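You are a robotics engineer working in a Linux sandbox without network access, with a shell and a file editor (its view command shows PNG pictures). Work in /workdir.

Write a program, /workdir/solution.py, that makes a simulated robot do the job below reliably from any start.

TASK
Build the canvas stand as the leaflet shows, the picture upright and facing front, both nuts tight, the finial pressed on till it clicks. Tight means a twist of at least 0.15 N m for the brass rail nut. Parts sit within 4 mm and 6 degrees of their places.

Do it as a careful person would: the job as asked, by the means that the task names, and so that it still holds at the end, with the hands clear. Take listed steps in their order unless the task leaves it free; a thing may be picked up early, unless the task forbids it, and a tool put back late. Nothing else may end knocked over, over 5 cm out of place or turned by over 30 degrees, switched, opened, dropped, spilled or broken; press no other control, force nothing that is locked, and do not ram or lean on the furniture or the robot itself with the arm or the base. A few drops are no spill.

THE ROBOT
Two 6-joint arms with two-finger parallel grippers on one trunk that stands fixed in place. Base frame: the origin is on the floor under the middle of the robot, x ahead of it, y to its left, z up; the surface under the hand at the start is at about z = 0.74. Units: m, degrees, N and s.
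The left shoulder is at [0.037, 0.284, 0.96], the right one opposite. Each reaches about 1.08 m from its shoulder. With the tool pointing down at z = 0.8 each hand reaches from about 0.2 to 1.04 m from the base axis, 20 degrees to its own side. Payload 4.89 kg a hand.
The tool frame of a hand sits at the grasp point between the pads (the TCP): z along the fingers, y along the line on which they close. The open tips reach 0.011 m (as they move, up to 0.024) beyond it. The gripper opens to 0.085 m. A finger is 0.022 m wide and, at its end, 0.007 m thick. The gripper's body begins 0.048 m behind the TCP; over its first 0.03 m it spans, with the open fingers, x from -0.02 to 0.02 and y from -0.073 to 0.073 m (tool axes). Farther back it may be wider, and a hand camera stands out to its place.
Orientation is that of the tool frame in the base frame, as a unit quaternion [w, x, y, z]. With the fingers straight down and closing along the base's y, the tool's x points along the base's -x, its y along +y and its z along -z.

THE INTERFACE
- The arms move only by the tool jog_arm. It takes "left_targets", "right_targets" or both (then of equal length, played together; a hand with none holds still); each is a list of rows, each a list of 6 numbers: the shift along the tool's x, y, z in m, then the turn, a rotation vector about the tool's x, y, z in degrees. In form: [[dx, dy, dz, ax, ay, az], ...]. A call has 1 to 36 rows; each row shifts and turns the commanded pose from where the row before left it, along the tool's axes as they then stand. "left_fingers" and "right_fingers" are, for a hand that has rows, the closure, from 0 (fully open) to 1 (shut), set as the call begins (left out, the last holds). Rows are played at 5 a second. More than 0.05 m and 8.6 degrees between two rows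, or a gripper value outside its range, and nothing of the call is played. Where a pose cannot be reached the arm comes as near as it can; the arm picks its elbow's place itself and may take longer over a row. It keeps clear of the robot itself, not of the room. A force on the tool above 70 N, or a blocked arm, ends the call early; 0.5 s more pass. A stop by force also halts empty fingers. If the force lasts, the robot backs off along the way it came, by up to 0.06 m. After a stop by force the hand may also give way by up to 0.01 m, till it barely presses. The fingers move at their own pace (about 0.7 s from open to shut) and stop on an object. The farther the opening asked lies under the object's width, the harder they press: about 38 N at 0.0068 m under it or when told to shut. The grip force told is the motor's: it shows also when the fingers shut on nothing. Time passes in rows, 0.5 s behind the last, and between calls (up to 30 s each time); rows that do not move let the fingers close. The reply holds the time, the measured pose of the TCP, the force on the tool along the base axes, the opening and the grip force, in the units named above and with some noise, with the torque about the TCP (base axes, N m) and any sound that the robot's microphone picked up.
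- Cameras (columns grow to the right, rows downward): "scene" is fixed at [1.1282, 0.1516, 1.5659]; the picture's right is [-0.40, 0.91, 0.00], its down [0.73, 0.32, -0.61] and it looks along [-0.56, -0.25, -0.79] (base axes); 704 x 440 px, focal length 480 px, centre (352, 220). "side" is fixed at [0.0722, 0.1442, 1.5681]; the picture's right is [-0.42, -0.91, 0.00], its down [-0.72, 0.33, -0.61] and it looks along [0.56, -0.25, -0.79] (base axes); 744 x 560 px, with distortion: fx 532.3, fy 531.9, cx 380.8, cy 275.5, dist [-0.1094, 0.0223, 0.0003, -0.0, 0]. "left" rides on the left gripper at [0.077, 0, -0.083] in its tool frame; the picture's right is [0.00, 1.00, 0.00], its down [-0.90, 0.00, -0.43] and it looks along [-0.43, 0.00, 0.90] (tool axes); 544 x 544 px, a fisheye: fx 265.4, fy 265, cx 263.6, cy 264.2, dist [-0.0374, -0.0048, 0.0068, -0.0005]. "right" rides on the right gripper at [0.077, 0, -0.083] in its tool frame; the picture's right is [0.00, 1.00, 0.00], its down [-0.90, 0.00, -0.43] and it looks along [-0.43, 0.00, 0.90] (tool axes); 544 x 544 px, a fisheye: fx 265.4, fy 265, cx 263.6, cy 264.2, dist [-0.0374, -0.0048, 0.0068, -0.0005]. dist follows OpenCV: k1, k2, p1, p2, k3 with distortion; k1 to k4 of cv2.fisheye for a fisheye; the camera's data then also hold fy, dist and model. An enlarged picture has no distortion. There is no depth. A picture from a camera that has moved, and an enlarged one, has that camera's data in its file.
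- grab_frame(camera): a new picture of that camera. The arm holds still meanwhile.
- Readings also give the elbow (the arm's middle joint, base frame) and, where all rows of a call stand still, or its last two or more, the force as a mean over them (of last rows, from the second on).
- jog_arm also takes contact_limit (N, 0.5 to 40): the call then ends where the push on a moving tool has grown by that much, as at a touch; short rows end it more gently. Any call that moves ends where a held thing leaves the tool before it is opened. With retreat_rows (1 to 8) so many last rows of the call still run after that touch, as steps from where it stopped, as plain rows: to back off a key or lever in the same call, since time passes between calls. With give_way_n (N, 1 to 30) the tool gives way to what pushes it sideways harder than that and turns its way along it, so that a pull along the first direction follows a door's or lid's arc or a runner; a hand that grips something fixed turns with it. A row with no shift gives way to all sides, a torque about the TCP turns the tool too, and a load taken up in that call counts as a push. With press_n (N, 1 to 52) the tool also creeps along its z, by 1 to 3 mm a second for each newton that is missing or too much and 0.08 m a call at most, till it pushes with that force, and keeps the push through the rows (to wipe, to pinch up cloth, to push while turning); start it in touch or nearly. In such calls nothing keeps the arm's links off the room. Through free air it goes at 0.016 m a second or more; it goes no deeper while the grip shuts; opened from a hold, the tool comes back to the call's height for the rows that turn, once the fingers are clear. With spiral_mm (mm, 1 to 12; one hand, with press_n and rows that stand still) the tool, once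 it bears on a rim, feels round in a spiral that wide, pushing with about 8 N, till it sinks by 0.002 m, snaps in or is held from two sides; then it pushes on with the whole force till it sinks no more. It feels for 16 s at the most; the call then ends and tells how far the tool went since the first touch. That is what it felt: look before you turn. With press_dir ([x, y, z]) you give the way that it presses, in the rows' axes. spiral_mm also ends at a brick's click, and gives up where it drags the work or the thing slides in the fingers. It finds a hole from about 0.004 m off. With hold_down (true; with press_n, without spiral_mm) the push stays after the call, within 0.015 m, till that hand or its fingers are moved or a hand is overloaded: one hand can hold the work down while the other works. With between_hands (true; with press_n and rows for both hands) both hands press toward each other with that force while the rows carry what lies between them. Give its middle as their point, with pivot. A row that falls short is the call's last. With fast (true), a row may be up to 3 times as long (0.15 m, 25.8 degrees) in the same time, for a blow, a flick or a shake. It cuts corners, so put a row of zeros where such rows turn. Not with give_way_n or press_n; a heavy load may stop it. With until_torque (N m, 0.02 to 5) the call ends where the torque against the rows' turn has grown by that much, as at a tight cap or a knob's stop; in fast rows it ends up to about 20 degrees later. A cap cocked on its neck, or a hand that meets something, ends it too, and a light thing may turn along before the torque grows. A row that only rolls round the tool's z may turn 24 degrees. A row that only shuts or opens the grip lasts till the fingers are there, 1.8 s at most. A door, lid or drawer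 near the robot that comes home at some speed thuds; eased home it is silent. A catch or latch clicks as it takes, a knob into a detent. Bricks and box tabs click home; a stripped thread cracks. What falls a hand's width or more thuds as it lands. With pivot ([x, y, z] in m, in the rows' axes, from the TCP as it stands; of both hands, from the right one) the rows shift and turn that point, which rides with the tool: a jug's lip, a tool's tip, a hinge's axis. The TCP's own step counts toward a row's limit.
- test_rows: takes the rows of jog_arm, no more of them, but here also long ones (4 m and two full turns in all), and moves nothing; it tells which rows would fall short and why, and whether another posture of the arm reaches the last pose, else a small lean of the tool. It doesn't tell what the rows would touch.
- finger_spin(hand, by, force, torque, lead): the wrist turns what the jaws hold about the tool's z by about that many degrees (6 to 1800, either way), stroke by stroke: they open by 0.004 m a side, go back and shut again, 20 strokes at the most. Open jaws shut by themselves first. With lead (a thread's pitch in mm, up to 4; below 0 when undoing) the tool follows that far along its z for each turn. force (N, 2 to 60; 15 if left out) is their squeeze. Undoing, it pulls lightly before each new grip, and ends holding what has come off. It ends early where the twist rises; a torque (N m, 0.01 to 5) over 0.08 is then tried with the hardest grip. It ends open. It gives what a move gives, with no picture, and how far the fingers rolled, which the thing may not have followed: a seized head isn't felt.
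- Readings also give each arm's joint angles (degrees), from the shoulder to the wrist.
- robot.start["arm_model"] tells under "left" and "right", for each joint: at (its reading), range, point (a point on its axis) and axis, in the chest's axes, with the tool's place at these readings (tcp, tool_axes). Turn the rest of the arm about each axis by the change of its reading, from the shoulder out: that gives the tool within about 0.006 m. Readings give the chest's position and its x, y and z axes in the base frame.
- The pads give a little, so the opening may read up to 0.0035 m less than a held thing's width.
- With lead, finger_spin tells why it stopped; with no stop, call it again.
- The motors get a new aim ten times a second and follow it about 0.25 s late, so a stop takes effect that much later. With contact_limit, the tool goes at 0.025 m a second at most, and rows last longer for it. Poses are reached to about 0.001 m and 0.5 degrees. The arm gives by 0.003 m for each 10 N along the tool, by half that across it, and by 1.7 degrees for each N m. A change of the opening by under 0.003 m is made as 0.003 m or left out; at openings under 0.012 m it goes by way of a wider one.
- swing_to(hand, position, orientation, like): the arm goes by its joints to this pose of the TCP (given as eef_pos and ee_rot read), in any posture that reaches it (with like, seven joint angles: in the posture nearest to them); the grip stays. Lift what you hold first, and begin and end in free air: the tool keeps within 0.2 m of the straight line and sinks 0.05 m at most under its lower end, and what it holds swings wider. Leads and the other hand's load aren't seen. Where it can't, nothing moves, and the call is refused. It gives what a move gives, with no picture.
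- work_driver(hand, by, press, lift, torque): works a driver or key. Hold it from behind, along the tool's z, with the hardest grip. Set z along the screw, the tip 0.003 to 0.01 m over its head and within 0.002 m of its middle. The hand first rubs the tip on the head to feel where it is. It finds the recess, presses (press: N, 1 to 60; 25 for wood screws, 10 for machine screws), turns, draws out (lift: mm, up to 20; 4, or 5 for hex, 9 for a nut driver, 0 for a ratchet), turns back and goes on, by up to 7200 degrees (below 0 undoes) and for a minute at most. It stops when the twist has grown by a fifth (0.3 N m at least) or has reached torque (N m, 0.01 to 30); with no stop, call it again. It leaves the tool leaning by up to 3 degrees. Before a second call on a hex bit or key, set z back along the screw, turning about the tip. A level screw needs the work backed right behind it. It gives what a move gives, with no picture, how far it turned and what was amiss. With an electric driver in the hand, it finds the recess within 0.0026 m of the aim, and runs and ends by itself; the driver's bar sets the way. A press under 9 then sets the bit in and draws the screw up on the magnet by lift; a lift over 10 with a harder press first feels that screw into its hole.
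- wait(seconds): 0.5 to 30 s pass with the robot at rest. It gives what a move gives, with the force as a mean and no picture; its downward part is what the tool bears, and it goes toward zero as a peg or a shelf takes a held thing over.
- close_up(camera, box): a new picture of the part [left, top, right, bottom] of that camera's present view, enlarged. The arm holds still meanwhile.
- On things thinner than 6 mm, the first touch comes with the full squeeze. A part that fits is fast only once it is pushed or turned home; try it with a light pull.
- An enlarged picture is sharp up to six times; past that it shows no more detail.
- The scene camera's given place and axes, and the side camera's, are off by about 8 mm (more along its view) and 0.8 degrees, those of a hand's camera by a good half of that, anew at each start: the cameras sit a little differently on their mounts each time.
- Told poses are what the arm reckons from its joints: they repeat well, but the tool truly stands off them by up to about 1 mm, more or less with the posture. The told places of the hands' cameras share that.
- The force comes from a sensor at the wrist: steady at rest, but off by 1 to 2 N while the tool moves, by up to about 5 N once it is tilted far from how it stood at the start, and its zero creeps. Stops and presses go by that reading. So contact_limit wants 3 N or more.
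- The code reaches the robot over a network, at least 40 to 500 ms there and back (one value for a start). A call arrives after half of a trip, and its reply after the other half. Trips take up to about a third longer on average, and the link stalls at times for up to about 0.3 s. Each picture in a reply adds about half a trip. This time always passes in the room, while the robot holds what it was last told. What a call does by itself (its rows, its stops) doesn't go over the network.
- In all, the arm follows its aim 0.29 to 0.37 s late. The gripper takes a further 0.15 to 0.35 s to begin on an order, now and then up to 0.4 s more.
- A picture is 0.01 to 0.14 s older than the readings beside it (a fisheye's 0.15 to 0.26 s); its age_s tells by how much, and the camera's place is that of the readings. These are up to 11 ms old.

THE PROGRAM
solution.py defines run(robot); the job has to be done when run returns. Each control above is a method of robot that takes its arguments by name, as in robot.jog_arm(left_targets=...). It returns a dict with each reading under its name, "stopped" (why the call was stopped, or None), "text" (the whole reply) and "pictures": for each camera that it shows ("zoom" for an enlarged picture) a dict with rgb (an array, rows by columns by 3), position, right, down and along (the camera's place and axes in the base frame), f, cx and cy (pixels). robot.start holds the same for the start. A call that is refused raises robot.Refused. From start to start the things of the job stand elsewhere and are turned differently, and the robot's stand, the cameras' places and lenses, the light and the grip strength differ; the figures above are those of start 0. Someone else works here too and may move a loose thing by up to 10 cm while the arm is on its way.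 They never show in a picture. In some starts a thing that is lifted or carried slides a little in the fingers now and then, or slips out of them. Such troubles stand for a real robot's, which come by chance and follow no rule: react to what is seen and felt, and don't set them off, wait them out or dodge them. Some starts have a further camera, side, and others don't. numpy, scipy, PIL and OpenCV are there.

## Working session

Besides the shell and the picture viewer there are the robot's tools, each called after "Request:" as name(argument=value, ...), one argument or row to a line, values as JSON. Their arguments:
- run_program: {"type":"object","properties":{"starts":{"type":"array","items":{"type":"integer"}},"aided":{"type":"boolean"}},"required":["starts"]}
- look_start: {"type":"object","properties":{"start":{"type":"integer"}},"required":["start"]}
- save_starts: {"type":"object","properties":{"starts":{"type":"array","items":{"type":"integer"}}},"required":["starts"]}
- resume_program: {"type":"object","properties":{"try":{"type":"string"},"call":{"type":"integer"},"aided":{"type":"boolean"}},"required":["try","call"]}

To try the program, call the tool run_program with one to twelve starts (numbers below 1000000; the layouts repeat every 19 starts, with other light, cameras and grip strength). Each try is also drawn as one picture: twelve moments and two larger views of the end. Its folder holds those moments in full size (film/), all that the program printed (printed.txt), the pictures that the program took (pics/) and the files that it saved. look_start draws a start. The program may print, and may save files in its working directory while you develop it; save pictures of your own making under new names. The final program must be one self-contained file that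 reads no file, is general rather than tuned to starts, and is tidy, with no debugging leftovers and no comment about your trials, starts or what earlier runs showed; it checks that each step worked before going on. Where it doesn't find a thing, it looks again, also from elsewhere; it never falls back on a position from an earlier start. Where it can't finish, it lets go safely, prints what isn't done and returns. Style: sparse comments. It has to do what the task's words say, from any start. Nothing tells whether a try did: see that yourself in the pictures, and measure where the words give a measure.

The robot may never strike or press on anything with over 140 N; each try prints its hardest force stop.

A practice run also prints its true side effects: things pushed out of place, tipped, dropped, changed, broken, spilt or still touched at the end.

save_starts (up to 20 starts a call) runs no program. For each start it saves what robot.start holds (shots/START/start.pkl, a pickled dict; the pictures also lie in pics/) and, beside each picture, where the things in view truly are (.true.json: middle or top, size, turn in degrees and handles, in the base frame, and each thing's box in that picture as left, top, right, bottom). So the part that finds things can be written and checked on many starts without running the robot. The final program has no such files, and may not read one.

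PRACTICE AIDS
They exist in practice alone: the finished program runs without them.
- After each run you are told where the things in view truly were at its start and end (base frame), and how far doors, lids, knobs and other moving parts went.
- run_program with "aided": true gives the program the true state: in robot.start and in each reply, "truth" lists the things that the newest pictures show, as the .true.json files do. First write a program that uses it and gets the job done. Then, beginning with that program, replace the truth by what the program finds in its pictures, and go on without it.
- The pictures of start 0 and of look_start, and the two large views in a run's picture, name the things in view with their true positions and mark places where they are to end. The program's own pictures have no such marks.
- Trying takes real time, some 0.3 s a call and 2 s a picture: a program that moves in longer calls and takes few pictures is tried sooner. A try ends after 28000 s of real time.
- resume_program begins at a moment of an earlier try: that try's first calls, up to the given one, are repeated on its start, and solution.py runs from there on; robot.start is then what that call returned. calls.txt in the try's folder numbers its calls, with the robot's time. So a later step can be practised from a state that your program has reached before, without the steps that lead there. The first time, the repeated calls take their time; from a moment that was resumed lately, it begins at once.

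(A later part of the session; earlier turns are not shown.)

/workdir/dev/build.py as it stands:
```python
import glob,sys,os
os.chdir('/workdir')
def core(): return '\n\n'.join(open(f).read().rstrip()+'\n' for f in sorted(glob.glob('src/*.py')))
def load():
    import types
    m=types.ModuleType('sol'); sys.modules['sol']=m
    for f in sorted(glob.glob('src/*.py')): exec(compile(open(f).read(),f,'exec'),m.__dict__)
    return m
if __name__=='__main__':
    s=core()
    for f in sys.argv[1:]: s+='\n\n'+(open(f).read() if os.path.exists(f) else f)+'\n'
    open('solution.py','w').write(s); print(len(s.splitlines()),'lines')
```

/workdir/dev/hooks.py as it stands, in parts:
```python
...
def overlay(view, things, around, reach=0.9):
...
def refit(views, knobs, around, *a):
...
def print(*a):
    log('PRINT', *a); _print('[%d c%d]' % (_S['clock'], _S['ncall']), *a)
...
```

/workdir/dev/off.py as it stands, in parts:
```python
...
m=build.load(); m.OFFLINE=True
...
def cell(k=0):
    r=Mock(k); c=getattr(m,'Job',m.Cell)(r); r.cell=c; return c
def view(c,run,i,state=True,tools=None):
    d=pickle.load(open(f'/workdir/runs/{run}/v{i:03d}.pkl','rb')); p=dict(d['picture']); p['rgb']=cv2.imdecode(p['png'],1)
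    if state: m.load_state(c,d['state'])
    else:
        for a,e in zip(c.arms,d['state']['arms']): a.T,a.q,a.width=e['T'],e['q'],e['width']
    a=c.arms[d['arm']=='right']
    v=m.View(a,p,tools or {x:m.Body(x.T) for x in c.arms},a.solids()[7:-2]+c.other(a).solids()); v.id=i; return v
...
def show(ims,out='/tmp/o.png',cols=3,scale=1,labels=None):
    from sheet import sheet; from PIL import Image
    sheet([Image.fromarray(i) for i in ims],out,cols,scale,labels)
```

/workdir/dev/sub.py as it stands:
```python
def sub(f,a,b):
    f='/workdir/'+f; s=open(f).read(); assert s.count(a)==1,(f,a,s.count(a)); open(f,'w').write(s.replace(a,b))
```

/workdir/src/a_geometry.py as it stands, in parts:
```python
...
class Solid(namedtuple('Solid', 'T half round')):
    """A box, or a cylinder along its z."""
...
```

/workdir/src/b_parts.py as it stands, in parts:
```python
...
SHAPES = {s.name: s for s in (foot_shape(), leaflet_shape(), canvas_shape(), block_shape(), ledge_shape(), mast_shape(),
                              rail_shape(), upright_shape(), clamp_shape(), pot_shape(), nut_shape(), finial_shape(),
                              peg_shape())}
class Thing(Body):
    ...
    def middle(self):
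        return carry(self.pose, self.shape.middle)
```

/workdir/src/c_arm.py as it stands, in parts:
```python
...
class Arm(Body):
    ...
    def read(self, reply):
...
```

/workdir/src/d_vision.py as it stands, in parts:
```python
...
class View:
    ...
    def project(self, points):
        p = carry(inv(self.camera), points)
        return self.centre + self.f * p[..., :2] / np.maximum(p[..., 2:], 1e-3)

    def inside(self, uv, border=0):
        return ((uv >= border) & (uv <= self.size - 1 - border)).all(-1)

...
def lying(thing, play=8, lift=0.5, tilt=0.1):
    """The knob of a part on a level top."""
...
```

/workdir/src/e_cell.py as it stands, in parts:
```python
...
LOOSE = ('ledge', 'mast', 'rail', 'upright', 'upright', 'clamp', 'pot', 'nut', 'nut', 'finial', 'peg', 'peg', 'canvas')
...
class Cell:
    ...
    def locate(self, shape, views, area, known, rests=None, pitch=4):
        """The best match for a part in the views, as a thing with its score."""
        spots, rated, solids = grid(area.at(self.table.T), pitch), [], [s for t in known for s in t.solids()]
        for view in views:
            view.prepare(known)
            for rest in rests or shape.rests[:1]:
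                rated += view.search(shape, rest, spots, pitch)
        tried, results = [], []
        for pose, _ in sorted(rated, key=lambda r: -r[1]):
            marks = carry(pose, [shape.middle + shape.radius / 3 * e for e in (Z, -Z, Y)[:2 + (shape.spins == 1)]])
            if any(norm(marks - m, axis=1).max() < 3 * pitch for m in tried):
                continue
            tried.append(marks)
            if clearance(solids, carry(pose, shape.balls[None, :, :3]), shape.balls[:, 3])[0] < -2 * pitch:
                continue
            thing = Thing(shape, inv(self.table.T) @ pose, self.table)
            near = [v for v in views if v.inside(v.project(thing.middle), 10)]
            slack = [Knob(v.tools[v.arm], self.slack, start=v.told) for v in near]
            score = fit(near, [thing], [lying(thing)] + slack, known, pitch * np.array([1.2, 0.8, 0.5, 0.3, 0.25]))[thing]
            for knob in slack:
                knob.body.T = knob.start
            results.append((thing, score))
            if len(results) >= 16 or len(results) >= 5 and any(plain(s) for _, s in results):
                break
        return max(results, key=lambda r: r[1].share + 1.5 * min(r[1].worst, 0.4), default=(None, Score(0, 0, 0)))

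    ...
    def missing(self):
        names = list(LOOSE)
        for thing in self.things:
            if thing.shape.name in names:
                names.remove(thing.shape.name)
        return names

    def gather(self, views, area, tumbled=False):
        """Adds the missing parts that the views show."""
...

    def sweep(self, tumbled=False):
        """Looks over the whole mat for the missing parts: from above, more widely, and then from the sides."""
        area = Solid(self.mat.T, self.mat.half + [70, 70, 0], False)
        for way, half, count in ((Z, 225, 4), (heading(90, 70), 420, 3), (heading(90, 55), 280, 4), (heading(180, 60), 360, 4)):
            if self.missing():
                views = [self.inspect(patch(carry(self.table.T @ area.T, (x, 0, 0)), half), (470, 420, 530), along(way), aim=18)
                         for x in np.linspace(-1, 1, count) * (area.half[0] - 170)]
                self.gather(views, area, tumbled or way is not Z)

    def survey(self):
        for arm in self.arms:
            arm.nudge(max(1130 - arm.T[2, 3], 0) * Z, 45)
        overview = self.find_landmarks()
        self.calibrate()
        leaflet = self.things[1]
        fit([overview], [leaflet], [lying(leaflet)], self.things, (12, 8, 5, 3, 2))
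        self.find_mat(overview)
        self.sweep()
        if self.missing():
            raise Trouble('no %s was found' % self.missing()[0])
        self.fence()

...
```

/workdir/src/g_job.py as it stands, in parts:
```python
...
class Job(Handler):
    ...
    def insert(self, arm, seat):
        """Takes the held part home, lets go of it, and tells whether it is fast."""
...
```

```bash
cd /workdir; cat dev/hooks.py; cat dev/fuzz.py; cat dev/off.py; cat /tmp/t3.py
```

```text
# ---- dev hooks (not in the final program)
import pickle as _pk, time as _tm, os as _os, traceback as _tb
np.set_printoptions(precision=1, suppress=True, linewidth=220)
_LOG = open('log.txt', 'w') if not globals().get('OFFLINE') else None
_S = dict(clock=0, nv=0, nf=0, ncall=0, cell=None, t0=_tm.time())
def log(*a):
    t = '%6.1f c%d ' % (_S['clock'], _S['ncall']) + ' '.join(str(x) for x in a)
    if _LOG: _LOG.write(t + '\n'); _LOG.flush()
    else: __import__("builtins").print(t)
def tname(b):
    return b.shape.name if hasattr(b, 'shape') else getattr(b, 'name', 'lens' if isinstance(b.parent, Arm) else 'tool')
def dump_state(c):
    def ref(p): return ('arm', p.name) if isinstance(p, Arm) else ('table',) if p is c.table else ('thing', c.things.index(p))
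    return dict(slack=c.slack, fisheye=[{k: v for k, v in a.fisheye.items() if k != 'rgb'} for a in c.arms], table=c.table.T, mat=tuple(c.mat), clutter=[tuple(s) for s in c.clutter],
                things=[dict(name=t.shape.name, T=t.T, parent=ref(t.parent), up=t.up, level=t.level, seat=t.seat and 1 + c.seats.index(t.seat)) for t in c.things],
                arms=[dict(T=a.T, q=a.q, width=a.width, lens=a.lens.T, trim=a.trim, grasp=a.grasp and tuple(a.grasp)) for a in c.arms])
def load_state(c, d, arms=True):
    c.table.T = d['table']; c.mat = Solid(*d['mat']); c.clutter = [Solid(*s) for s in d['clutter']]
    c.things = [Thing(SHAPES[t['name']], t['T'], c.table) for t in d['things']]
    c.foot = c.things[0] if c.things else None; c.slack = d.get('slack', c.slack); c.seats = leaflet_steps(c.foot) if c.foot else []
    for a, e in zip(c.arms, d['arms']):
        a.lens.T = e['lens']; a.grasp = e['grasp'] and Grip(*e['grasp']); a.held = None
        if arms: a.T, a.q, a.width, a.trim = e['T'], e['q'], e['width'], e['trim']
    for t, e in zip(c.things, d['things']):
        p = e['parent']; t.up, t.level = e['up'], e['level']
        if p[0] == 'arm': t.parent = c.arms[p[1] == 'right']; t.parent.held = t
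        if p[0] == 'thing': t.parent = c.things[p[1]]
        if e['seat']:
            t.seat = c.seats[e['seat'] - 1]; t.seat.part = t
def overlay(view, things, around, reach=0.9):
    im = cv2.resize(view.raw, None, fx=1.5, fy=1.5, interpolation=cv2.INTER_CUBIC)
    for t in things:
        e = view.visible(t, around)
        if len(e) < 1: continue
        m = view.match(t.chain(view.tools)[-1][1], e, reach)
        for uv, g in zip(view.project(m.points), m.good):
            cv2.circle(im, tuple(int(((x + .5) * 1.5 - .5) * 8) for x in uv), 11, (0, 255, 0) if g else (255, 0, 60), -1, 16, 3)
    return im
def save_jpg(name, im): cv2.imwrite(name, im[..., ::-1], [1, 88])
_vi = View.__init__
def _vinit(self, arm, picture, tools, hands):
    _vi(self, arm, picture, tools, hands); self.raw = np.ascontiguousarray(picture['rgb']); self.id = _S['nv']; _S['nv'] += 1; _S['ncall'] += 1
    if _LOG:
        d = {k: v for k, v in picture.items() if k != 'rgb'}; d['png'] = cv2.imencode('.png', self.raw)[1]
        _pk.dump(dict(picture=d, arm=arm.name, state=dump_state(arm.cell)), open('v%03d.pkl' % self.id, 'wb'))
        log('view', self.id, arm.name, 'f', self.f, 'eye', self.camera[:3, 3], 'faint %.1f' % self.faint, 'cam-tcp', offset(arm.T, self.told)[:3])
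View.__init__ = _vinit
_fit = fit; _quiet = [0]
def fit(views, things, knobs, around, *a, **k):
    t0 = _tm.process_time(); before = [kn.body.T for kn in knobs]; r = _fit(views, things, knobs, around, *a, **k)
    if not _quiet[0]:
        log('fit', _S['nf'], 'views', [v.id for v in views], ' '.join('%s(%.2f %.2f %d)' % (tname(t), *r[t]) for t in things), '%.1fs' % (_tm.process_time() - t0))
        log('      ', ' '.join('%s%s' % (tname(kn.body), np.array2string(kn.value(), precision=2, floatmode='fixed', sign='+').replace(' ', ',')) for kn in knobs))
        if _LOG:
            for v in views: save_jpg('f%03d_%03d.jpg' % (_S['nf'], v.id), overlay(v, things, around))
        _S['nf'] += 1
    return r
_loc = Cell.locate
def _locate(self, shape, views, area, known, *a, **k):
    t0 = _tm.process_time(); _quiet[0] += 1
    try: t, s = _loc(self, shape, views, area, known, *a, **k)
    finally: _quiet[0] -= 1
    log('locate', shape.name, [v.id for v in views], '(%.2f %.2f %d)' % tuple(s), t and t.middle, t and t.pose[:3, 0].round(2).tolist(), t and t.up, '%.1fs' % (_tm.process_time() - t0))
    return t, s
Cell.locate = _locate
_call = Cell.call
def _ccall(self, tool, **k):
    _S['cell'] = self; r = _call(self, tool, **k)
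    if tool == 'close_up':
        if 'heard' in r['text']: log('   close_up', r['text'][-200:])
        return r
    _S['clock'] = r['clock']; _S['ncall'] += 1
    h = k.get('hand') or ('left' if 'left_targets' in k else 'right'); a = self.arms[h == 'right']
    rows = np.array(k.get(h + '_targets', [[0] * 6])); extra = {x: y for x, y in k.items() if 'targets' not in x}
    tail = [l for l in r['text'].split('\n') if not l.startswith(('left_', 'right_', 'chest', 'clock')) and 'joints allow a turn' not in l]
    log('  ', tool, h[0], len(rows), 'd', rows[:, :3].sum(0) * 1000, extra or '', '->', a.T[:3, 3], 'F', a.force, 'M', r[h + '_wrist_torque'], 'w %.1f/%.0f' % (a.width, a.squeeze),
        ' '.join(tail).replace('the force on the tool changed by as much as was asked; the commanded pose now lies on the row\'s line, as far along as the tool got', 'TOUCH'))
    return r
Cell.call = _ccall
def wrap(cls, name, show=lambda self, r, *a, **k: ''):
    f = getattr(cls, name)
    def g(self, *a, **k):
        t0 = _tm.process_time()
        try: r = f(self, *a, **k)
        except Trouble as e:
            log('!!', name, type(e).__name__, e); raise
        log(name, show(self, r, *a, **k), '%.1fs' % (_tm.process_time() - t0)); return r
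    setattr(cls, name, g)
wrap(Cell, 'vantage', lambda s, r, *a, **k: '%s %s' % (r[0].name, r[1].round()))
wrap(Arm, 'route', lambda s, r, *a, **k: '%s %d legs' % (s.name, len(r)))
wrap(Cell, 'find_mat', lambda s, r, *a, **k: '%s %s' % (s.mat.T[:3, 3], s.mat.half))

def _mv(s, mv, *a, **k):
    P = mv.part.pose @ mv.spin @ mv.grip.T
    return '%s %s cost %.1f w %.0f at %s z %s cam %s skew %d stop %s' % (mv.part.shape.name, mv.arm.name, mv.cost, mv.grip.width, mv.grip.T[:3, 3], P[:3, 2], P[:3, 0], mv.skew, mv.stop is not None and mv.stop[:3, 3])
wrap(Planner, 'plan', _mv)
def _rel(s, r, arm, seat, *a, **k):
    return '%s seat->part ' % (r,) + np.array2string(offset(seat.pose, arm.held.pose), precision=2) + ' slid %s foot %s' % (offset(arm.grasp.T, inv(arm.held.T)), s.foot.T[:3, 3])
wrap(Job, 'measure', _rel)
wrap(Job, 'find_on_seat', lambda s, r, seat, part, *a: '%s %s seat->part %s holds %s' % (part.shape.name, r, np.array2string(offset(seat.pose, part.pose), precision=2), seat.holds(part, 3)))
wrap(Job, 'regrip', _mv)
wrap(Job, 'review', lambda s, r: str([x.shape.name for x in r]) + ''.join('\n   %-8s seat %s foot %s' % (x.shape.name, offset(x.pose, x.part.pose), offset(s.foot.pose @ x.nominal, x.part.pose)) for x in s.seats))
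for _n in ('grasp', 'set_down', 'thread', 'sight', 'refind', 'find_stand', 'unload', 'approach', 'orient', 'recover'): wrap(Job, _n)
for _n in ('screw', 'click'): wrap(Job, _n, lambda s, r, *a: str(r))
wrap(Arm, 'travel', lambda s, r, *a, **k: s.name)
_refit = refit
def refit(views, knobs, around, *a):
    t0 = _tm.process_time(); _quiet[0] += 1; t = knobs[0].body; before = t.T
    try: r = _refit(views, knobs, around, *a)
    finally: _quiet[0] -= 1
    log('refit', _S['nf'], 'views', [v.id for v in views], '%s(%.2f %.2f %d)' % (tname(t), *r), 'by', offset(before @ knobs[0].pivot, t.T @ knobs[0].pivot), '%.1fs' % (_tm.process_time() - t0))
    if _LOG and (not sure(r) or len(knobs) == 1):
        for v in views: save_jpg('f%03d_%03d.jpg' % (_S['nf'], v.id), overlay(v, [t], around))
    _S['nf'] += 1
    return r
_step = Job.step
def _jstep(self, seat):
    k = self.seats.index(seat)
    if seat.part: return
    if k >= globals().get('UPTO', 99): raise Trouble('dev stop')
    if k == 0: mark(self, 0)
    _step(self, seat); mark(self, k + 1)
Job.step = _jstep
_build = Job.build
def _jbuild(self):
    try: _build(self)
    except Trouble: raise
    except Exception: log(_tb.format_exc()); _print('EXC', _tb.format_exc()[-300:]); raise
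Job.build = _jbuild
_print = print
def print(*a):
    log('PRINT', *a); _print('[%d c%d]' % (_S['clock'], _S['ncall']), *a)
def mark(c, name):
    _pk.dump(dict(dump_state(c), call=_S['ncall']), open('state_%s.pkl' % name, 'wb')); log('== MARK', name, 'call', _S['ncall'])
def resumed(robot, blob):
    import base64, types
    d = _pk.loads(base64.b64decode(blob)); _S['ncall'] = d['call']
    start = dict(robot.start); start['pictures'] = {n: dict(f, rgb=np.zeros((544, 544, 3), np.uint8)) for n, f in zip(('left', 'right'), d['fisheye'])}
    class R:
        def __getattr__(s, n): return start if n == 'start' else getattr(robot, n)
    c = Job(R()); load_state(c, d); return c

_pic = picture
def picture(view, canvas):
    r = _pic(view, canvas); log('picture', view.id, r); return r

_run = run
def run(robot):
    global Job
    try:
        if 'BLOB' in globals():
            c = resumed(robot, BLOB); c.survey = lambda: None
            globals()['leaflet_steps'] = lambda foot: c.seats
            Job = lambda robot: c
        _run(robot)
    except Exception as e:
        log(_tb.format_exc()); _print('EXC', repr(e))
    _print(_S['clock'], 'calls', _S['ncall'], 'cpu %.0f wall %.0f' % (_tm.process_time(), _tm.time() - _S['t0']))
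"""control-flow fuzz with stubbed vision"""
import sys; sys.path.insert(0,'/workdir/dev')
from off import *
import random, traceback
k,seed,p=int(sys.argv[1]),int(sys.argv[2]),float(sys.argv[3]); rnd=random.Random(seed)
L=[]; m.log=lambda *a:L.append(' '.join(map(str,a)))
class R(Mock):
    class Refused(Exception): pass
    def jog_arm(s,**kw):
        c=s.cell; s.r['stopped']=None; s.r['text']=''
        for a in c.arms:
            if a.name+'_targets' not in kw: continue
            rows=kw[a.name+'_targets']
            if 'contact_limit' in kw:
                if a.held and getattr(c,'cur',None):
                    seat=c.cur; T=a.T; n=0
                    for r in rows:
                        T2=T@m.twist(np.array(r)*np.repeat([1000,1],3)); P=(T2@a.held.T)[:3,3]
                        near=m.norm(P-seat.pose[:3,3])<20
                        if near and (seat.pose[:3,3]-P)@seat.inward<-0.5 or (m.carry(T2@a.held.T,a.held.shape.corners)[:,2].min()<739): 
                            s.r['stopped']='touch'
                            if seat.shape.name=='finial' and near and rnd.random()>3*p: s.r['text']='heard: snap'
                            break
                        T=T2; n+=1
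                    rows=rows[:n] or [[0]*6]
                if rnd.random()<p: rows=rows[:max(1,len(rows)//2)]; s.r['stopped']='touch'
            kw[a.name+'_targets']=rows
        Mock.jog_arm(s,**kw)
        for a in c.arms:
            if a.name+'_fingers' in kw:
                w=85.5*(1-kw[a.name+'_fingers']); closing=w<a.width-3
                grip=closing and sys._getframe().f_back and any(f.name=='grasp' for f in traceback.extract_stack()) and abs(a.width-w-15)<1.5 and rnd.random()>p
                s.r[a.name+'_gripper_width']=(w+7*grip)/1000; s.r[a.name+'_grasp_force']=30.*grip
            elif a.held and rnd.random()<p/5: s.r[a.name+'_gripper_width']=0.0
        return s.r
    def wait(s,**k): return s.r
    def finger_spin(s,hand,**k):
        s.r['stopped']='the twist at the wrist rose to the torque asked for' if rnd.random()<.35 else None; return s.r
r=R(k); c=m.Job(r); r.cell=c; from_truth(c,k)
if not any(t.shape.name=='block' for t in c.things):
    cv=[t for t in c.things if t.shape.name=='canvas'][0]; c.things.append(m.Thing(m.SHAPES['block'],cv.T@m.shift(0,0,-8),c.table))
c.mat=m.box((-338,338),(-157,157),(-1,1),m.shift(c.foot.T[0,3],c.foot.T[1,3]+42,0)@m.turn(0,0,180))
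c.clutter[0]=m.box((-230,300),(110,350),(0,270),c.things[1].T); c.fence(); c.slack=np.array([.5,.5,.5,.06,.06,.06])
home={id(t):(t.shape,t.T.copy()) for t in c.things}
class V:
    id=0
    def __init__(s,arm,tools): s.arm,s.tools,s.told=arm,tools,arm.T; s.camera=arm.lens.pose
    def visible(s,t,a): return [0]*rnd.choice([0,30,60])
    def prepare(s,k): pass
def look(self,*targets):
    tools={a:m.Body(a.T) for a in self.arms}
    for a,pts in targets: a.window(pts)
    return [V(a,tools) for a,_ in targets]
m.Cell.look=look
def sc(): return m.Score(np.float64(.3),np.float64(.1),np.int64(10)) if rnd.random()<p else m.Score(np.float64(.8),np.float64(.8),np.int64(90))
def fit(views,things,knobs,around,*a):
    for kn in knobs: kn.value()
    return {t:sc() for t in things}
def refit(views,knobs,around,starts=()):
    kn=knobs[0]; s=sc()
    if m.sure(s) and kn.body.parent is c.foot and rnd.random()>p: kn.body.T=kn.start
    return s
m.fit,m.refit=fit,refit; m.spot=lambda views,knob,known,span=3:knob.body.T; m.picture=lambda v,cv:(rnd.random()<.6,rnd.random()<.5 or True)
def locate(self,shape,views,area,known,rests=None,pitch=4):
    if shape.name=='foot': return m.Thing(shape,self.foot.T,self.table),sc()
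    for sh,T in home.values():
        if sh is shape and not any(t.shape is shape and m.norm(t.middle-m.carry(self.table.T@T,shape.middle))<10 for t in known): return m.Thing(shape,T,self.table),sc()
    return None,m.Score(0,0,0)
m.Cell.locate=locate
c.survey=lambda:None
_st=m._step
def step(self,seat): self.cur=seat; t=time.time(); _st(self,seat); print('  done',seat.shape.name,'%.0fs'%(time.time()-t),flush=True)
m.Job.step=step
m.Job=lambda robot:c
m._print=lambda *a:print('  ',*a,flush=True)
m._run(r)
open('/tmp/fuzz%d.log'%seed,'w').write('\n'.join(L))
"""offline helpers: m = module with hooks; mock robot"""
import sys,pickle,os,numpy as np,cv2,time; sys.tracebacklimit=6
sys.path.insert(0,'/workdir/dev')
import build,truth
m=build.load(); m.OFFLINE=True
exec(compile(open('/workdir/dev/hooks.py').read(),'dev/hooks.py','exec'),m.__dict__)
for f in ('hooks2',):
    if os.path.exists(f'/workdir/dev/{f}.py'): exec(compile(open(f'/workdir/dev/{f}.py').read(),f,'exec'),m.__dict__)
from scipy.spatial.transform import Rotation as Rot
class Mock:
    def __init__(s,k=0): s.start=truth.start(k); s.r=dict(s.start); s.r.update(stopped=None,text='',clock=0); s.rows=0
    def jog_arm(s,**k):
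        for a in s.cell.arms:
            if a.name+'_targets' not in k: continue
            T=a.T@m.inv(a.trim); rows=k[a.name+'_targets']; assert 1<=len(rows)<=36
            for r in rows:
                r=np.array(r,float); assert m.norm(r[:3])<=.05 and m.norm(r[3:])<=8.6,r
                T=T@m.twist(r*np.repeat([1000,1],3))
            q=a.solve(T)[0]
            if np.isfinite(q).all(): s.r[a.name+'_joint angles']=np.insert(q,2,0)
            s.r[a.name+'_eef_pos']=T[:3,3]/1000; s.r[a.name+'_ee_rot']=np.roll(Rot.from_matrix(T[:3,:3]).as_quat(),1)
            s.r['clock']+=len(rows)*.2+.8
            if a.name+'_fingers' in k: s.r[a.name+'_gripper_width']=.0855*(1-k[a.name+'_fingers'])
        return s.r
def cell(k=0):
    r=Mock(k); c=getattr(m,'Job',m.Cell)(r); r.cell=c; return c
def view(c,run,i,state=True,tools=None):
    d=pickle.load(open(f'/workdir/runs/{run}/v{i:03d}.pkl','rb')); p=dict(d['picture']); p['rgb']=cv2.imdecode(p['png'],1)
    if state: m.load_state(c,d['state'])
    else:
        for a,e in zip(c.arms,d['state']['arms']): a.T,a.q,a.width=e['T'],e['q'],e['width']
    a=c.arms[d['arm']=='right']
    v=m.View(a,p,tools or {x:m.Body(x.T) for x in c.arms},a.solids()[7:-2]+c.other(a).solids()); v.id=i; return v
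def from_truth(c,k):
    c.things=[]; L=truth.load(k); out=[]
    foot=[t for t in L if t['name']=='easel foot'][0]
    L.sort(key=lambda t:(t is not foot,t['name']!='leaflet',abs(t['centre'][1]-foot['centre'][1])))
    nl=0
    for t in L:
        n=t['name'].split()[-1]; s=m.SHAPES[n]; x,y=np.array(t['centre'][:2])*1000
        if n=='leaflet':
            nl+=1
            if nl>1: continue
        T=m.shift(x,y,0)@m.turn(0,0,t['yaw'])
        if n in('upright','mast'): T=T@m.shift(0,0,s.corners[:,1].max())@m.turn(-90,0,0)@m.shift(*-s.middle)
        else: T=T@s.rests[0]
        c.things.append(m.Thing(s,T,c.table))
    c.foot=c.things[0]; lf=c.things[1].T
    fx,fy=c.foot.T[:2,3]
    c.mat=m.box((-360,360),(-175,175),(-1,1),m.shift(fx,fy+50,0)@m.turn(0,0,180))
    return c
def show(ims,out='/tmp/o.png',cols=3,scale=1,labels=None):
    from sheet import sheet; from PIL import Image
    sheet([Image.fromarray(i) for i in ims],out,cols,scale,labels)
import sys; sys.path.insert(0,'/workdir/dev')
from off import *
lg=m.log; m.log=lambda *a:(lg(*a) if a[0]=='locate' and a[1] in('pot','canvas') else None)
for run,ids in (('021_start101',(12,13,14,15)),('020_start31',(12,13,14,15))):
    c=cell(0); view(c,run,12); c.things=c.things[:2]
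    vs=[view(c,run,i,False) for i in ids]; ov=view(c,run,1,False)
    area=m.Solid(c.mat.T,c.mat.half+[70,70,0],False)
    t=time.time(); c.gather(vs,area); print(run,c.missing(),time.time()-t)
    c.gather([ov],area)
```

```bash
cd /workdir; cat > /tmp/t4.py <<'E'
import sys; sys.path.insert(0,'/workdir/dev')
from off import *
lg=m.log; m.log=lambda *a:None
run='021_start101'; ids=(12,13,14,15)
c=cell(0); view(c,run,12); c.things=c.things[:2]
vs=[view(c,run,i,False) for i in ids]
area=m.Solid(c.mat.T,c.mat.half+[70,70,0],False)
f0=m._fit
def f(views,things,knobs,around,*a):
    p0=things[0].middle.copy(); r=f0(views,things,knobs,around,*a); print([v.id for v in views],p0,things[0].middle,r[things[0]]); return r
m.fit=f
t,s=c.locate(m.SHAPES['pot'],vs,area,c.things); print(t.middle,s)
ims=[]
for v in vs:
    if v.inside(v.project(t.middle),10):
        im=m.overlay(v,[t],c.things); u=(v.project(t.middle)*1.5).astype(int)
        ims.append(cv2.resize(np.ascontiguousarray(im[max(u[1]-80,0):u[1]+80,max(u[0]-80,0):u[0]+80]),(480,480)))
show(ims)
print([x for x in truth.load(6) if 'pot' in x['name']])
E
python3 /tmp/t4.py | tail -30; grep 'locate' runs/021_start101/log.txt | head -30
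```

```text
[15] [349.4 111.  763.7] [349.2 111.8 763.7] Score(share=np.float64(0.46825396825396826), worst=np.float64(0.47400533124352506), count=np.int64(59))
[15] [361.4 111.1 763.7] [360.  111.2 763.7] Score(share=np.float64(0.3442622950819672), worst=np.float64(0.29786406587797193), count=np.int64(42))
[14, 15] [381.4  99.1 763.7] [382.   99.9 763.8] Score(share=np.float64(0.15942028985507245), worst=np.float64(0.12746146967272298), count=np.int64(33))
[14, 15] [ 405.8 -112.8  763.7] [ 404.8 -112.7  763.6] Score(share=np.float64(0.14146341463414633), worst=np.float64(0.12695502663142694), count=np.int64(29))
[13, 14] [617.3 131.6 763.7] [618.2 131.7 763.6] Score(share=np.float64(0.168), worst=np.float64(0.11972091145339156), count=np.int64(42))
[15] [321.3 155.  763.7] [321.  156.5 763.7] Score(share=np.float64(0.2076923076923077), worst=np.float64(0.16450406636462156), count=np.int64(27))
[12] [1029.9 -131.6  763.6] [1027.4 -130.7  763.6] Score(share=np.float64(0.20481927710843373), worst=np.float64(0.13959311618069525), count=np.int64(17))
[14, 15] [461.8 -96.7 763.7] [461.5 -98.2 763.7] Score(share=np.float64(0.15234375), worst=np.float64(0.12361623458274353), count=np.int64(39))
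[14, 15] [357.8 -80.9 763.7] [356.2 -81.5 763.7] Score(share=np.float64(0.2222222222222222), worst=np.float64(0.12623118132176508), count=np.int64(48))
[14, 15] [ 385.8 -100.9  763.7] [ 384.2 -102.5  763.8] Score(share=np.float64(0.17391304347826086), worst=np.float64(0.13211222145417614), count=np.int64(36))
[14, 15] [397.8 -96.9 763.7] [397.2 -98.  763.8] Score(share=np.float64(0.2545454545454545), worst=np.float64(0.13067018980077552), count=np.int64(56))
[15] [ 322.  -173.   763.7] [ 322.5 -170.3  763.7] Score(share=np.float64(0.23404255319148937), worst=np.float64(0.08881153616736656), count=np.int64(22))
[14, 15] [ 365.8 -100.9  763.7] [366.8 -99.3 763.7] Score(share=np.float64(0.17676767676767677), worst=np.float64(0.12195912493456848), count=np.int64(35))
[15] [ 337.9 -145.   763.7] [ 337.5 -144.2  763.7] Score(share=np.float64(0.26865671641791045), worst=np.float64(0.2008448185164014), count=np.int64(36))
[14, 15] [353.8 -93.  763.7] [354.9 -89.9 763.8] Score(share=np.float64(0.22772277227722773), worst=np.float64(0.10512093872024574), count=np.int64(46))
[14, 15] [361.6  27.1 763.7] [361.9  27.9 763.8] Score(share=np.float64(0.16666666666666666), worst=np.float64(0.17154386106415365), count=np.int64(42))
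[349.2 111.8 763.7] Score(share=np.float64(0.46825396825396826), worst=np.float64(0.47400533124352506), count=np.int64(59))
[{'name': 'blue dipper pot', 'centre': [0.351, 0.112, 0.765], 'size': [0.045, 0.045, 0.05], 'yaw': 38.0, 'tilt': 0, 'foot_top_z': [0.74, 0.79], 'box': [71, 22, 133, 76]}]
   4.7 c4 locate foot [0] (0.78 0.67 317) [647.6 -22.8 767.1] [-1.0, -0.01, -0.0] [0. 0. 1.] 3.1s
   9.7 c6 locate leaflet [1] (0.62 0.53 135) [ 655.7 -244.3  863.1] [-1.0, 0.01, 0.0] [0. 0. 1.] 1.3s
  70.9 c28 locate canvas [1] (0.51 0.22 72) [773.1  10.4 836.6] [-0.06, 1.0, 0.0] [0. 0. 1.] 3.9s
  87.6 c36 locate canvas [12, 13, 14, 15] (0.28 0.12 51) [447.6  20.9 836.8] [0.06, 1.0, 0.0] [0. 0. 1.] 4.5s
  87.6 c36 locate ledge [12, 13, 14, 15] (0.97 0.97 657) [453.  -23.8 750.3] [-0.06, -1.0, 0.0] [-0. -0.  1.] 5.8s
  87.6 c36 locate mast [12, 13, 14, 15] (0.82 0.82 165) [904.5 -24.8 745. ] [1.0, 0.02, 0.0] [-0.  1. -0.] 5.2s
  87.6 c36 locate rail [12, 13, 14, 15] (0.91 0.88 157) [962.9  15.1 746.1] [-0.11, -0.99, 0.0] [-0. -0.  1.] 4.3s
  87.6 c36 locate upright [12, 13, 14, 15] (0.86 0.73 201) [856.3  41.2 745.6] [1.0, 0.06, -0.0] [-0.  1. -0.] 4.3s
  87.6 c36 locate upright [12, 13, 14, 15] (0.78 0.73 181) [810.4  33.5 745.9] [1.0, -0.04, -0.0] [-0.  1. -0.] 3.8s
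  87.6 c36 locate clamp [12, 13, 14, 15] (0.86 0.64 332) [353.3   7.5 750.8] [-0.99, -0.1, 0.0] [ 0. -0.  1.] 2.0s
  87.6 c36 locate pot [12, 13, 14, 15] (0.90 0.94 114) [350.8 110.1 763.6] [1.0, 0.0, -0.0] [-0.  0.  1.] 0.7s
  87.6 c36 locate nut [12, 13, 14, 15] (0.91 0.93 153) [561.9 136.6 746.1] [1.0, -0.0, 0.0] [-0.  0.  1.] 0.5s
  87.6 c36 locate nut [12, 13, 14, 15] (0.90 0.96 104) [651.5 146.1 746. ] [1.0, 0.0, -0.0] [-0.  0.  1.] 0.5s
  87.6 c36 locate finial [12, 13, 14, 15] (0.76 0.73 55) [478.1 144.2 749.9] [1.0, 0.0, -0.0] [-0.  0.  1.] 0.6s
  87.6 c36 locate peg [12, 13, 14, 15] (0.89 0.91 145) [698.3 110.4 757.1] [1.0, -0.0, 0.0] [-0.  0.  1.] 0.5s
  87.6 c36 locate peg [12, 13, 14, 15] (0.88 0.88 140) [740.  115.9 757.1] [1.0, -0.0, 0.0] [-0.  0.  1.] 0.5s
 134.4 c44 locate canvas [16, 17, 18, 19] (0.27 0.12 45) [910.2 134.3 836.6] [-0.01, 1.0, 0.0] [0. 0. 1.] 3.3s
 161.5 c53 locate canvas [20, 21, 22, 23] (0.25 0.11 64) [439.4 175.  836.4] [0.01, -1.0, -0.0] [-0. -0.  1.] 4.9s
 183.2 c61 locate canvas [24, 25, 26, 27] (0.40 0.07 29) [962.8 103.  836.7] [-0.0, 1.0, -0.0] [0. 0. 1.] 2.2s
1196.2 c420 locate canvas [150, 151, 152, 153] (0.19 0.06 26) [966.   47.8 836.7] [0.1, 0.99, -0.0] [0. 0. 1.] 3.5s
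1218.3 c428 locate canvas [154, 155, 156, 157] (0.50 0.25 105) [ 391.4 -152.2  836.8] [0.71, 0.71, 0.0] [-0.  0.  1.] 4.9s
1243.4 c436 locate canvas [158, 159, 160, 161] (0.25 0.11 51) [795.5  52.6 836.8] [0.01, 1.0, 0.0] [0. 0. 1.] 4.2s
1264.5 c444 locate canvas [162, 163, 164, 165] (0.26 0.06 37) [932.3 109.  836.8] [-0.01, 1.0, -0.0] [0. 0. 1.] 2.4s
1289.0 c454 locate canvas [167, 168, 169, 170] (0.19 0.08 27) [913.5  63.7 836.6] [-0.0, -1.0, 0.0] [-0. -0.  1.] 3.4s
1310.4 c462 locate canvas [171, 172, 173, 174] (0.33 0.05 47) [933.  102.1 836.7] [-0.0, 1.0, 0.0] [0. 0. 1.] 4.1s
1333.6 c470 locate canvas [175, 176, 177, 178] (0.20 0.01 46) [795.6  34.2 836.8] [-0.0, -1.0, -0.0] [-0. -0.  1.] 4.4s
1355.2 c478 locate canvas [179, 180, 181, 182] (0.19 0.04 28) [932.8 108.6 836.8] [0.01, 1.0, -0.0] [0. 0. 1.] 2.9s
1380.7 c488 locate canvas [184, 185, 186, 187] (0.18 0.07 26) [913.3  64.3 836.6] [0.0, 1.0, -0.0] [0. 0. 1.] 3.8s
1402.6 c496 locate canvas [188, 189, 190, 191] (0.23 0.08 33) [933.  109.3 836.7] [0.0, -1.0, 0.0] [-0. -0.  1.] 4.2s
1426.4 c504 locate canvas [192, 193, 194, 195] (0.19 0.01 45) [795.7  33.9 836.8] [0.0, 1.0, 0.0] [0. 0. 1.] 5.0s
```

View /tmp/o.png

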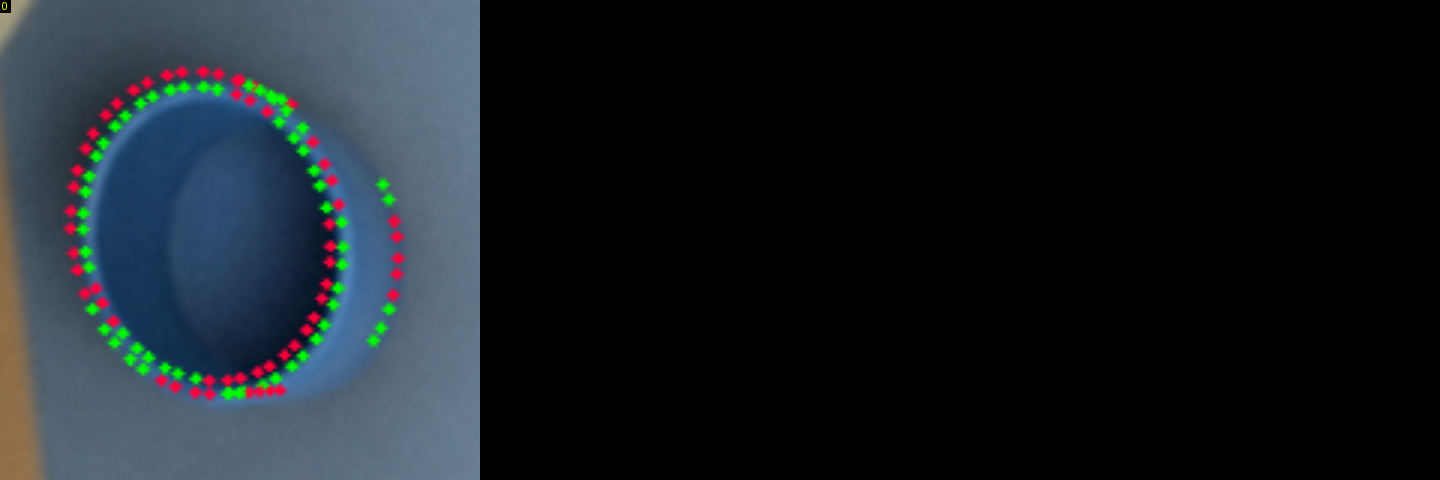

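```bash
cd /workdir; cat dev/sub.py; python3 - <<'E'
import re
p='src/e_cell.py'; s=open(p).read()
s=s.replace("""pitch * np.array([1.2, 0.8, 0.5, 0.3, 0.25]))[thing]
""","""pitch * np.array([1.2, 0.8, 0.5, 0.3, 0.25]))[thing]
            if 0.35 < score.share < 0.7 and shape.name in LOOSE:
                score = refit(near, [lying(thing, 1.5)] + slack, known)
""")
s=s.replace("""    def sweep(self, tumbled=False):""","""    def sweep(self, tumbled=False, earlier=()):""")
s=s.replace("""                self.gather(views, area, tumbled or way is not Z)
""","""                self.gather(views + list(earlier), area, tumbled or way is not Z)
""")
open(p,'w').write(s)
E
cat > /tmp/t3.py <<'E'
import sys; sys.path.insert(0,'/workdir/dev')
from off import *
lg=m.log; m.log=lambda *a:(lg(*a) if a[0]=='locate' and a[1] in('pot','canvas') else None)
for run in sys.argv[1:]:
    ids=(12,13,14,15)
    c=cell(0); view(c,run,12); c.things=c.things[:2]
    vs=[view(c,run,i,False) for i in ids]; ov=view(c,run,1,False)
    area=m.Solid(c.mat.T,c.mat.half+[70,70,0],False)
    t=time.time(); c.gather(vs,area); print(run,c.missing(),time.time()-t)
    c.gather([ov],area)
E
python3 /tmp/t3.py 021_start101 020_start31 2>&1 | tail; grep 'locate canvas' runs/02[01]*/log.txt | head -60 | cut -c1-150
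```

```text
def sub(f,a,b):
    f='/workdir/'+f; s=open(f).read(); assert s.count(a)==1,(f,a,s.count(a)); open(f,'w').write(s.replace(a,b))
   0.0 c6 locate pot [12, 13, 14, 15] (0.90 0.94 114) [350.6 110.3 763.5] [1.0, 0.0, -0.0] [-0.  0.  1.] 1.6s
   0.0 c6 locate canvas [12, 13, 14, 15] (0.39 0.15 32) [969.9  97.2 836.6] [0.0, 1.0, -0.0] [0. 0. 1.] 4.1s
021_start101 ['canvas'] 42.14848327636719
   0.0 c6 locate canvas [1] (0.73 0.59 94) [ 360.3 -141.   836.7] [-0.23, -0.97, -0.0] [ 0. -0.  1.] 5.1s
   0.0 c12 locate pot [12, 13, 14, 15] (0.94 0.96 184) [258.1  90.9 763.7] [1.0, 0.0, -0.0] [-0. -0.  1.] 1.6s
   0.0 c12 locate canvas [12, 13, 14, 15] (0.25 0.07 26) [ 273.7 -182.1  836.9] [0.05, 1.0, 0.0] [-0.  0.  1.] 3.5s
020_start31 ['canvas'] 40.92849111557007
   0.0 c12 locate canvas [1] (0.74 0.62 119) [ 273.4 -231.1  837. ] [-0.0, -1.0, -0.0] [ 0. -0.  1.] 4.1s
runs/020_start20/log.txt:  83.5 c30 locate canvas [1] (0.81 0.78 116) [ 363.3 -257.1  837.5] [-0.01, 1.0, 0.0] [0. 0. 1.] 3.0s
runs/020_start26/log.txt:  79.8 c29 locate canvas [1] (0.72 0.68 104) [358.8 -77.9 837.5] [-0.2, 0.98, -0.0] [-0.  0.  1.] 3.2s
runs/020_start31/log.txt:  76.0 c28 locate canvas [1] (0.52 0.13 75) [699.6 -52.3 837. ] [0.05, -1.0, -0.0] [ 0. -0.  1.] 2.7s
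runs/020_start33/log.txt:  77.0 c29 locate canvas [1] (0.41 0.17 59) [798.7 -87.3 837. ] [-0.01, -1.0, -0.0] [-0.  0.  1.] 3.2s
runs/020_start33/log.txt:  96.1 c38 locate canvas [12, 13, 14, 15] (0.24 0.10 44) [861.   34.1 836.9] [0.01, -1.0, 0.0] [-0.  0.  1.] 4.5s
runs/020_start33/log.txt: 143.8 c46 locate canvas [16, 17, 18, 19] (0.24 0.13 59) [409.2  79.2 836.5] [0.01, 1.0, 0.0] [ 0. -0.  1.] 3.3s
runs/020_start33/log.txt: 164.7 c54 locate canvas [20, 21, 22, 23] (0.33 0.34 24) [252.2  48.  837.1] [-0.03, -1.0, -0.0] [-0.  0.  1.] 3.9s
runs/020_start33/log.txt: 184.4 c62 locate canvas [24, 25, 26, 27] (0.18 0.10 45) [768.6 151.9 837.5] [-1.0, 0.0, -0.0] [-0. -0.  1.] 2.5s
runs/020_start36/log.txt:  72.1 c28 locate canvas [1] (0.74 0.71 106) [ 314.5 -173.9  838. ] [-0.01, 1.0, 0.0] [0. 0. 1.] 3.0s
runs/020_start60/log.txt:  75.6 c28 locate canvas [1] (0.69 0.66 100) [305.2  -9.2 837.6] [-0.25, -0.97, -0.0] [ 0. -0.  1.] 3.5s
runs/021_start100/log.txt:  69.8 c28 locate canvas [1] (0.78 0.80 113) [ 270.3 -290.2  837.8] [0.01, -1.0, -0.0] [0. 0. 1.] 3.2s
runs/021_start101/log.txt:  70.9 c28 locate canvas [1] (0.51 0.22 72) [773.1  10.4 836.6] [-0.06, 1.0, 0.0] [0. 0. 1.] 3.9s
runs/021_start101/log.txt:  87.6 c36 locate canvas [12, 13, 14, 15] (0.28 0.12 51) [447.6  20.9 836.8] [0.06, 1.0, 0.0] [0. 0. 1.] 4.5s
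runs/021_start101/log.txt: 134.4 c44 locate canvas [16, 17, 18, 19] (0.27 0.12 45) [910.2 134.3 836.6] [-0.01, 1.0, 0.0] [0. 0. 1.] 3.3s
runs/021_start101/log.txt: 161.5 c53 locate canvas [20, 21, 22, 23] (0.25 0.11 64) [439.4 175.  836.4] [0.01, -1.0, -0.0] [-0. -0.  1.] 4.9s
runs/021_start101/log.txt: 183.2 c61 locate canvas [24, 25, 26, 27] (0.40 0.07 29) [962.8 103.  836.7] [-0.0, 1.0, -0.0] [0. 0. 1.] 2.2s
runs/021_start101/log.txt:1196.2 c420 locate canvas [150, 151, 152, 153] (0.19 0.06 26) [966.   47.8 836.7] [0.1, 0.99, -0.0] [0. 0. 1.] 3.5s
runs/021_start101/log.txt:1218.3 c428 locate canvas [154, 155, 156, 157] (0.50 0.25 105) [ 391.4 -152.2  836.8] [0.71, 0.71, 0.0] [-0.  0.  1.] 4.9s
runs/021_start101/log.txt:1243.4 c436 locate canvas [158, 159, 160, 161] (0.25 0.11 51) [795.5  52.6 836.8] [0.01, 1.0, 0.0] [0. 0. 1.] 4.2s
runs/021_start101/log.txt:1264.5 c444 locate canvas [162, 163, 164, 165] (0.26 0.06 37) [932.3 109.  836.8] [-0.01, 1.0, -0.0] [0. 0. 1.] 2.4s
runs/021_start101/log.txt:1289.0 c454 locate canvas [167, 168, 169, 170] (0.19 0.08 27) [913.5  63.7 836.6] [-0.0, -1.0, 0.0] [-0. -0.  1.] 3.4s
runs/021_start101/log.txt:1310.4 c462 locate canvas [171, 172, 173, 174] (0.33 0.05 47) [933.  102.1 836.7] [-0.0, 1.0, 0.0] [0. 0. 1.] 4.1s
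runs/021_start101/log.txt:1333.6 c470 locate canvas [175, 176, 177, 178] (0.20 0.01 46) [795.6  34.2 836.8] [-0.0, -1.0, -0.0] [-0. -0.  1.] 4.4s
runs/021_start101/log.txt:1355.2 c478 locate canvas [179, 180, 181, 182] (0.19 0.04 28) [932.8 108.6 836.8] [0.01, 1.0, -0.0] [0. 0. 1.] 2.9s
runs/021_start101/log.txt:1380.7 c488 locate canvas [184, 185, 186, 187] (0.18 0.07 26) [913.3  64.3 836.6] [0.0, 1.0, -0.0] [0. 0. 1.] 3.8s
runs/021_start101/log.txt:1402.6 c496 locate canvas [188, 189, 190, 191] (0.23 0.08 33) [933.  109.3 836.7] [0.0, -1.0, 0.0] [-0. -0.  1.] 4.2s
runs/021_start101/log.txt:1426.4 c504 locate canvas [192, 193, 194, 195] (0.19 0.01 45) [795.7  33.9 836.8] [0.0, 1.0, 0.0] [0. 0. 1.] 5.0s
runs/021_start101/log.txt:1448.8 c512 locate canvas [196, 197, 198, 199] (0.24 0.06 34) [932.2 108.8 836.8] [-0.01, 1.0, 0.0] [0. 0. 1.] 2.8s
runs/021_start101/log.txt:1474.1 c522 locate canvas [201, 202, 203, 204] (0.19 0.08 27) [913.5  64.  836.6] [0.0, 1.0, -0.0] [0. 0. 1.] 3.7s
runs/021_start101/log.txt:1496.0 c530 locate canvas [205, 206, 207, 208] (0.21 0.10 30) [973.8 100.7 836.6] [0.12, 0.99, -0.0] [0. 0. 1.] 4.4s
runs/021_start101/log.txt:1519.0 c538 locate canvas [209, 210, 211, 212] (0.19 0.02 45) [796.3  31.4 836.8] [0.0, 1.0, 0.0] [0. 0. 1.] 3.9s
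runs/021_start101/log.txt:1539.8 c546 locate canvas [213, 214, 215, 216] (0.26 0.08 38) [932.5 109.2 836.8] [0.01, -1.0, 0.0] [-0. -0.  1.] 2.7s
runs/021_start95/log.txt:  72.0 c28 locate canvas [1] (0.75 0.76 108) [ 309.5 -187.4  837.5] [0.42, 0.91, 0.0] [ 0. -0.  1.] 3.8s
runs/021_start96/log.txt:  68.7 c28 locate canvas [1] (0.76 0.72 134) [ 362.8 -256.4  837.6] [0.01, -1.0, -0.0] [ 0. -0.  1.] 4.2s
runs/021_start97/log.txt:  66.9 c28 locate canvas [1] (0.73 0.67 105) [ 251.9 -231.2  836.6] [-0.49, 0.87, 0.0] [0. 0. 1.] 3.5s
runs/021_start99/log.txt:  69.0 c28 locate canvas [1] (0.72 0.67 126) [ 254.9 -322.8  837.8] [-0.29, 0.96, -0.0] [0. 0. 1.] 3.8s
```

```bash
cd /workdir; python3 - <<'E'
import sys; sys.path.insert(0,'dev')
from sub import sub
sub('src/e_cell.py',"""                self.gather(views + list(earlier), area, tumbled or way is not Z)
""","""                self.gather(views, area, tumbled or way is not Z)
                self.gather(earlier, area)
""")
sub('src/e_cell.py',"""        self.sweep()
        if self.missing():""","""        self.sweep(earlier=[overview])
        if self.missing():""")
E
python3 dev/build.py dev/hooks.py; (time python3 dev/fuzz.py 0 1 0) 2>&1 | tail -20
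```

```text
2009 lines
  done upright 1s
  done upright 6s
  done peg 13s
  done peg 7s
  done ledge 4s
  done rail 1s
  done nut 1s
  done nut 21s
  done mast 7s
  done canvas 1s
  done clamp 1s
  done pot 5s
  done finial 2s
   [769 c312] The canvas stand is built.

real	1m11.693s
user	1m15.883s
sys	0m0.658s
```

```bash
cd /workdir; (time python3 dev/fuzz.py 3 2 0.1) 2>&1 | tail -40
```

```text
   [10 c5] Setback: the upright is not where it was
  done upright 21s
  done upright 3s
  done peg 13s
   [216 c88] Setback: the part left the fingers
  done peg 18s
   [317 c128] Setback: the fingers met something beside the ledge
  done ledge 8s
  done rail 1s
  done nut 6s
  done nut 5s
  done mast 9s
   [612 c250] Setback: the canvas is not where it was
  done canvas 29s
   [684 c279] Setback: the fingers did not get the clamp
   [735 c300] Setback: the part left the fingers
  done clamp 23s
   [777 c318] Setback: the fingers met something above the pot
  done pot 5s
  done finial 2s
   [870 c356] The canvas stand is built.

real	2m23.546s
user	2m26.644s
sys	0m0.698s
```

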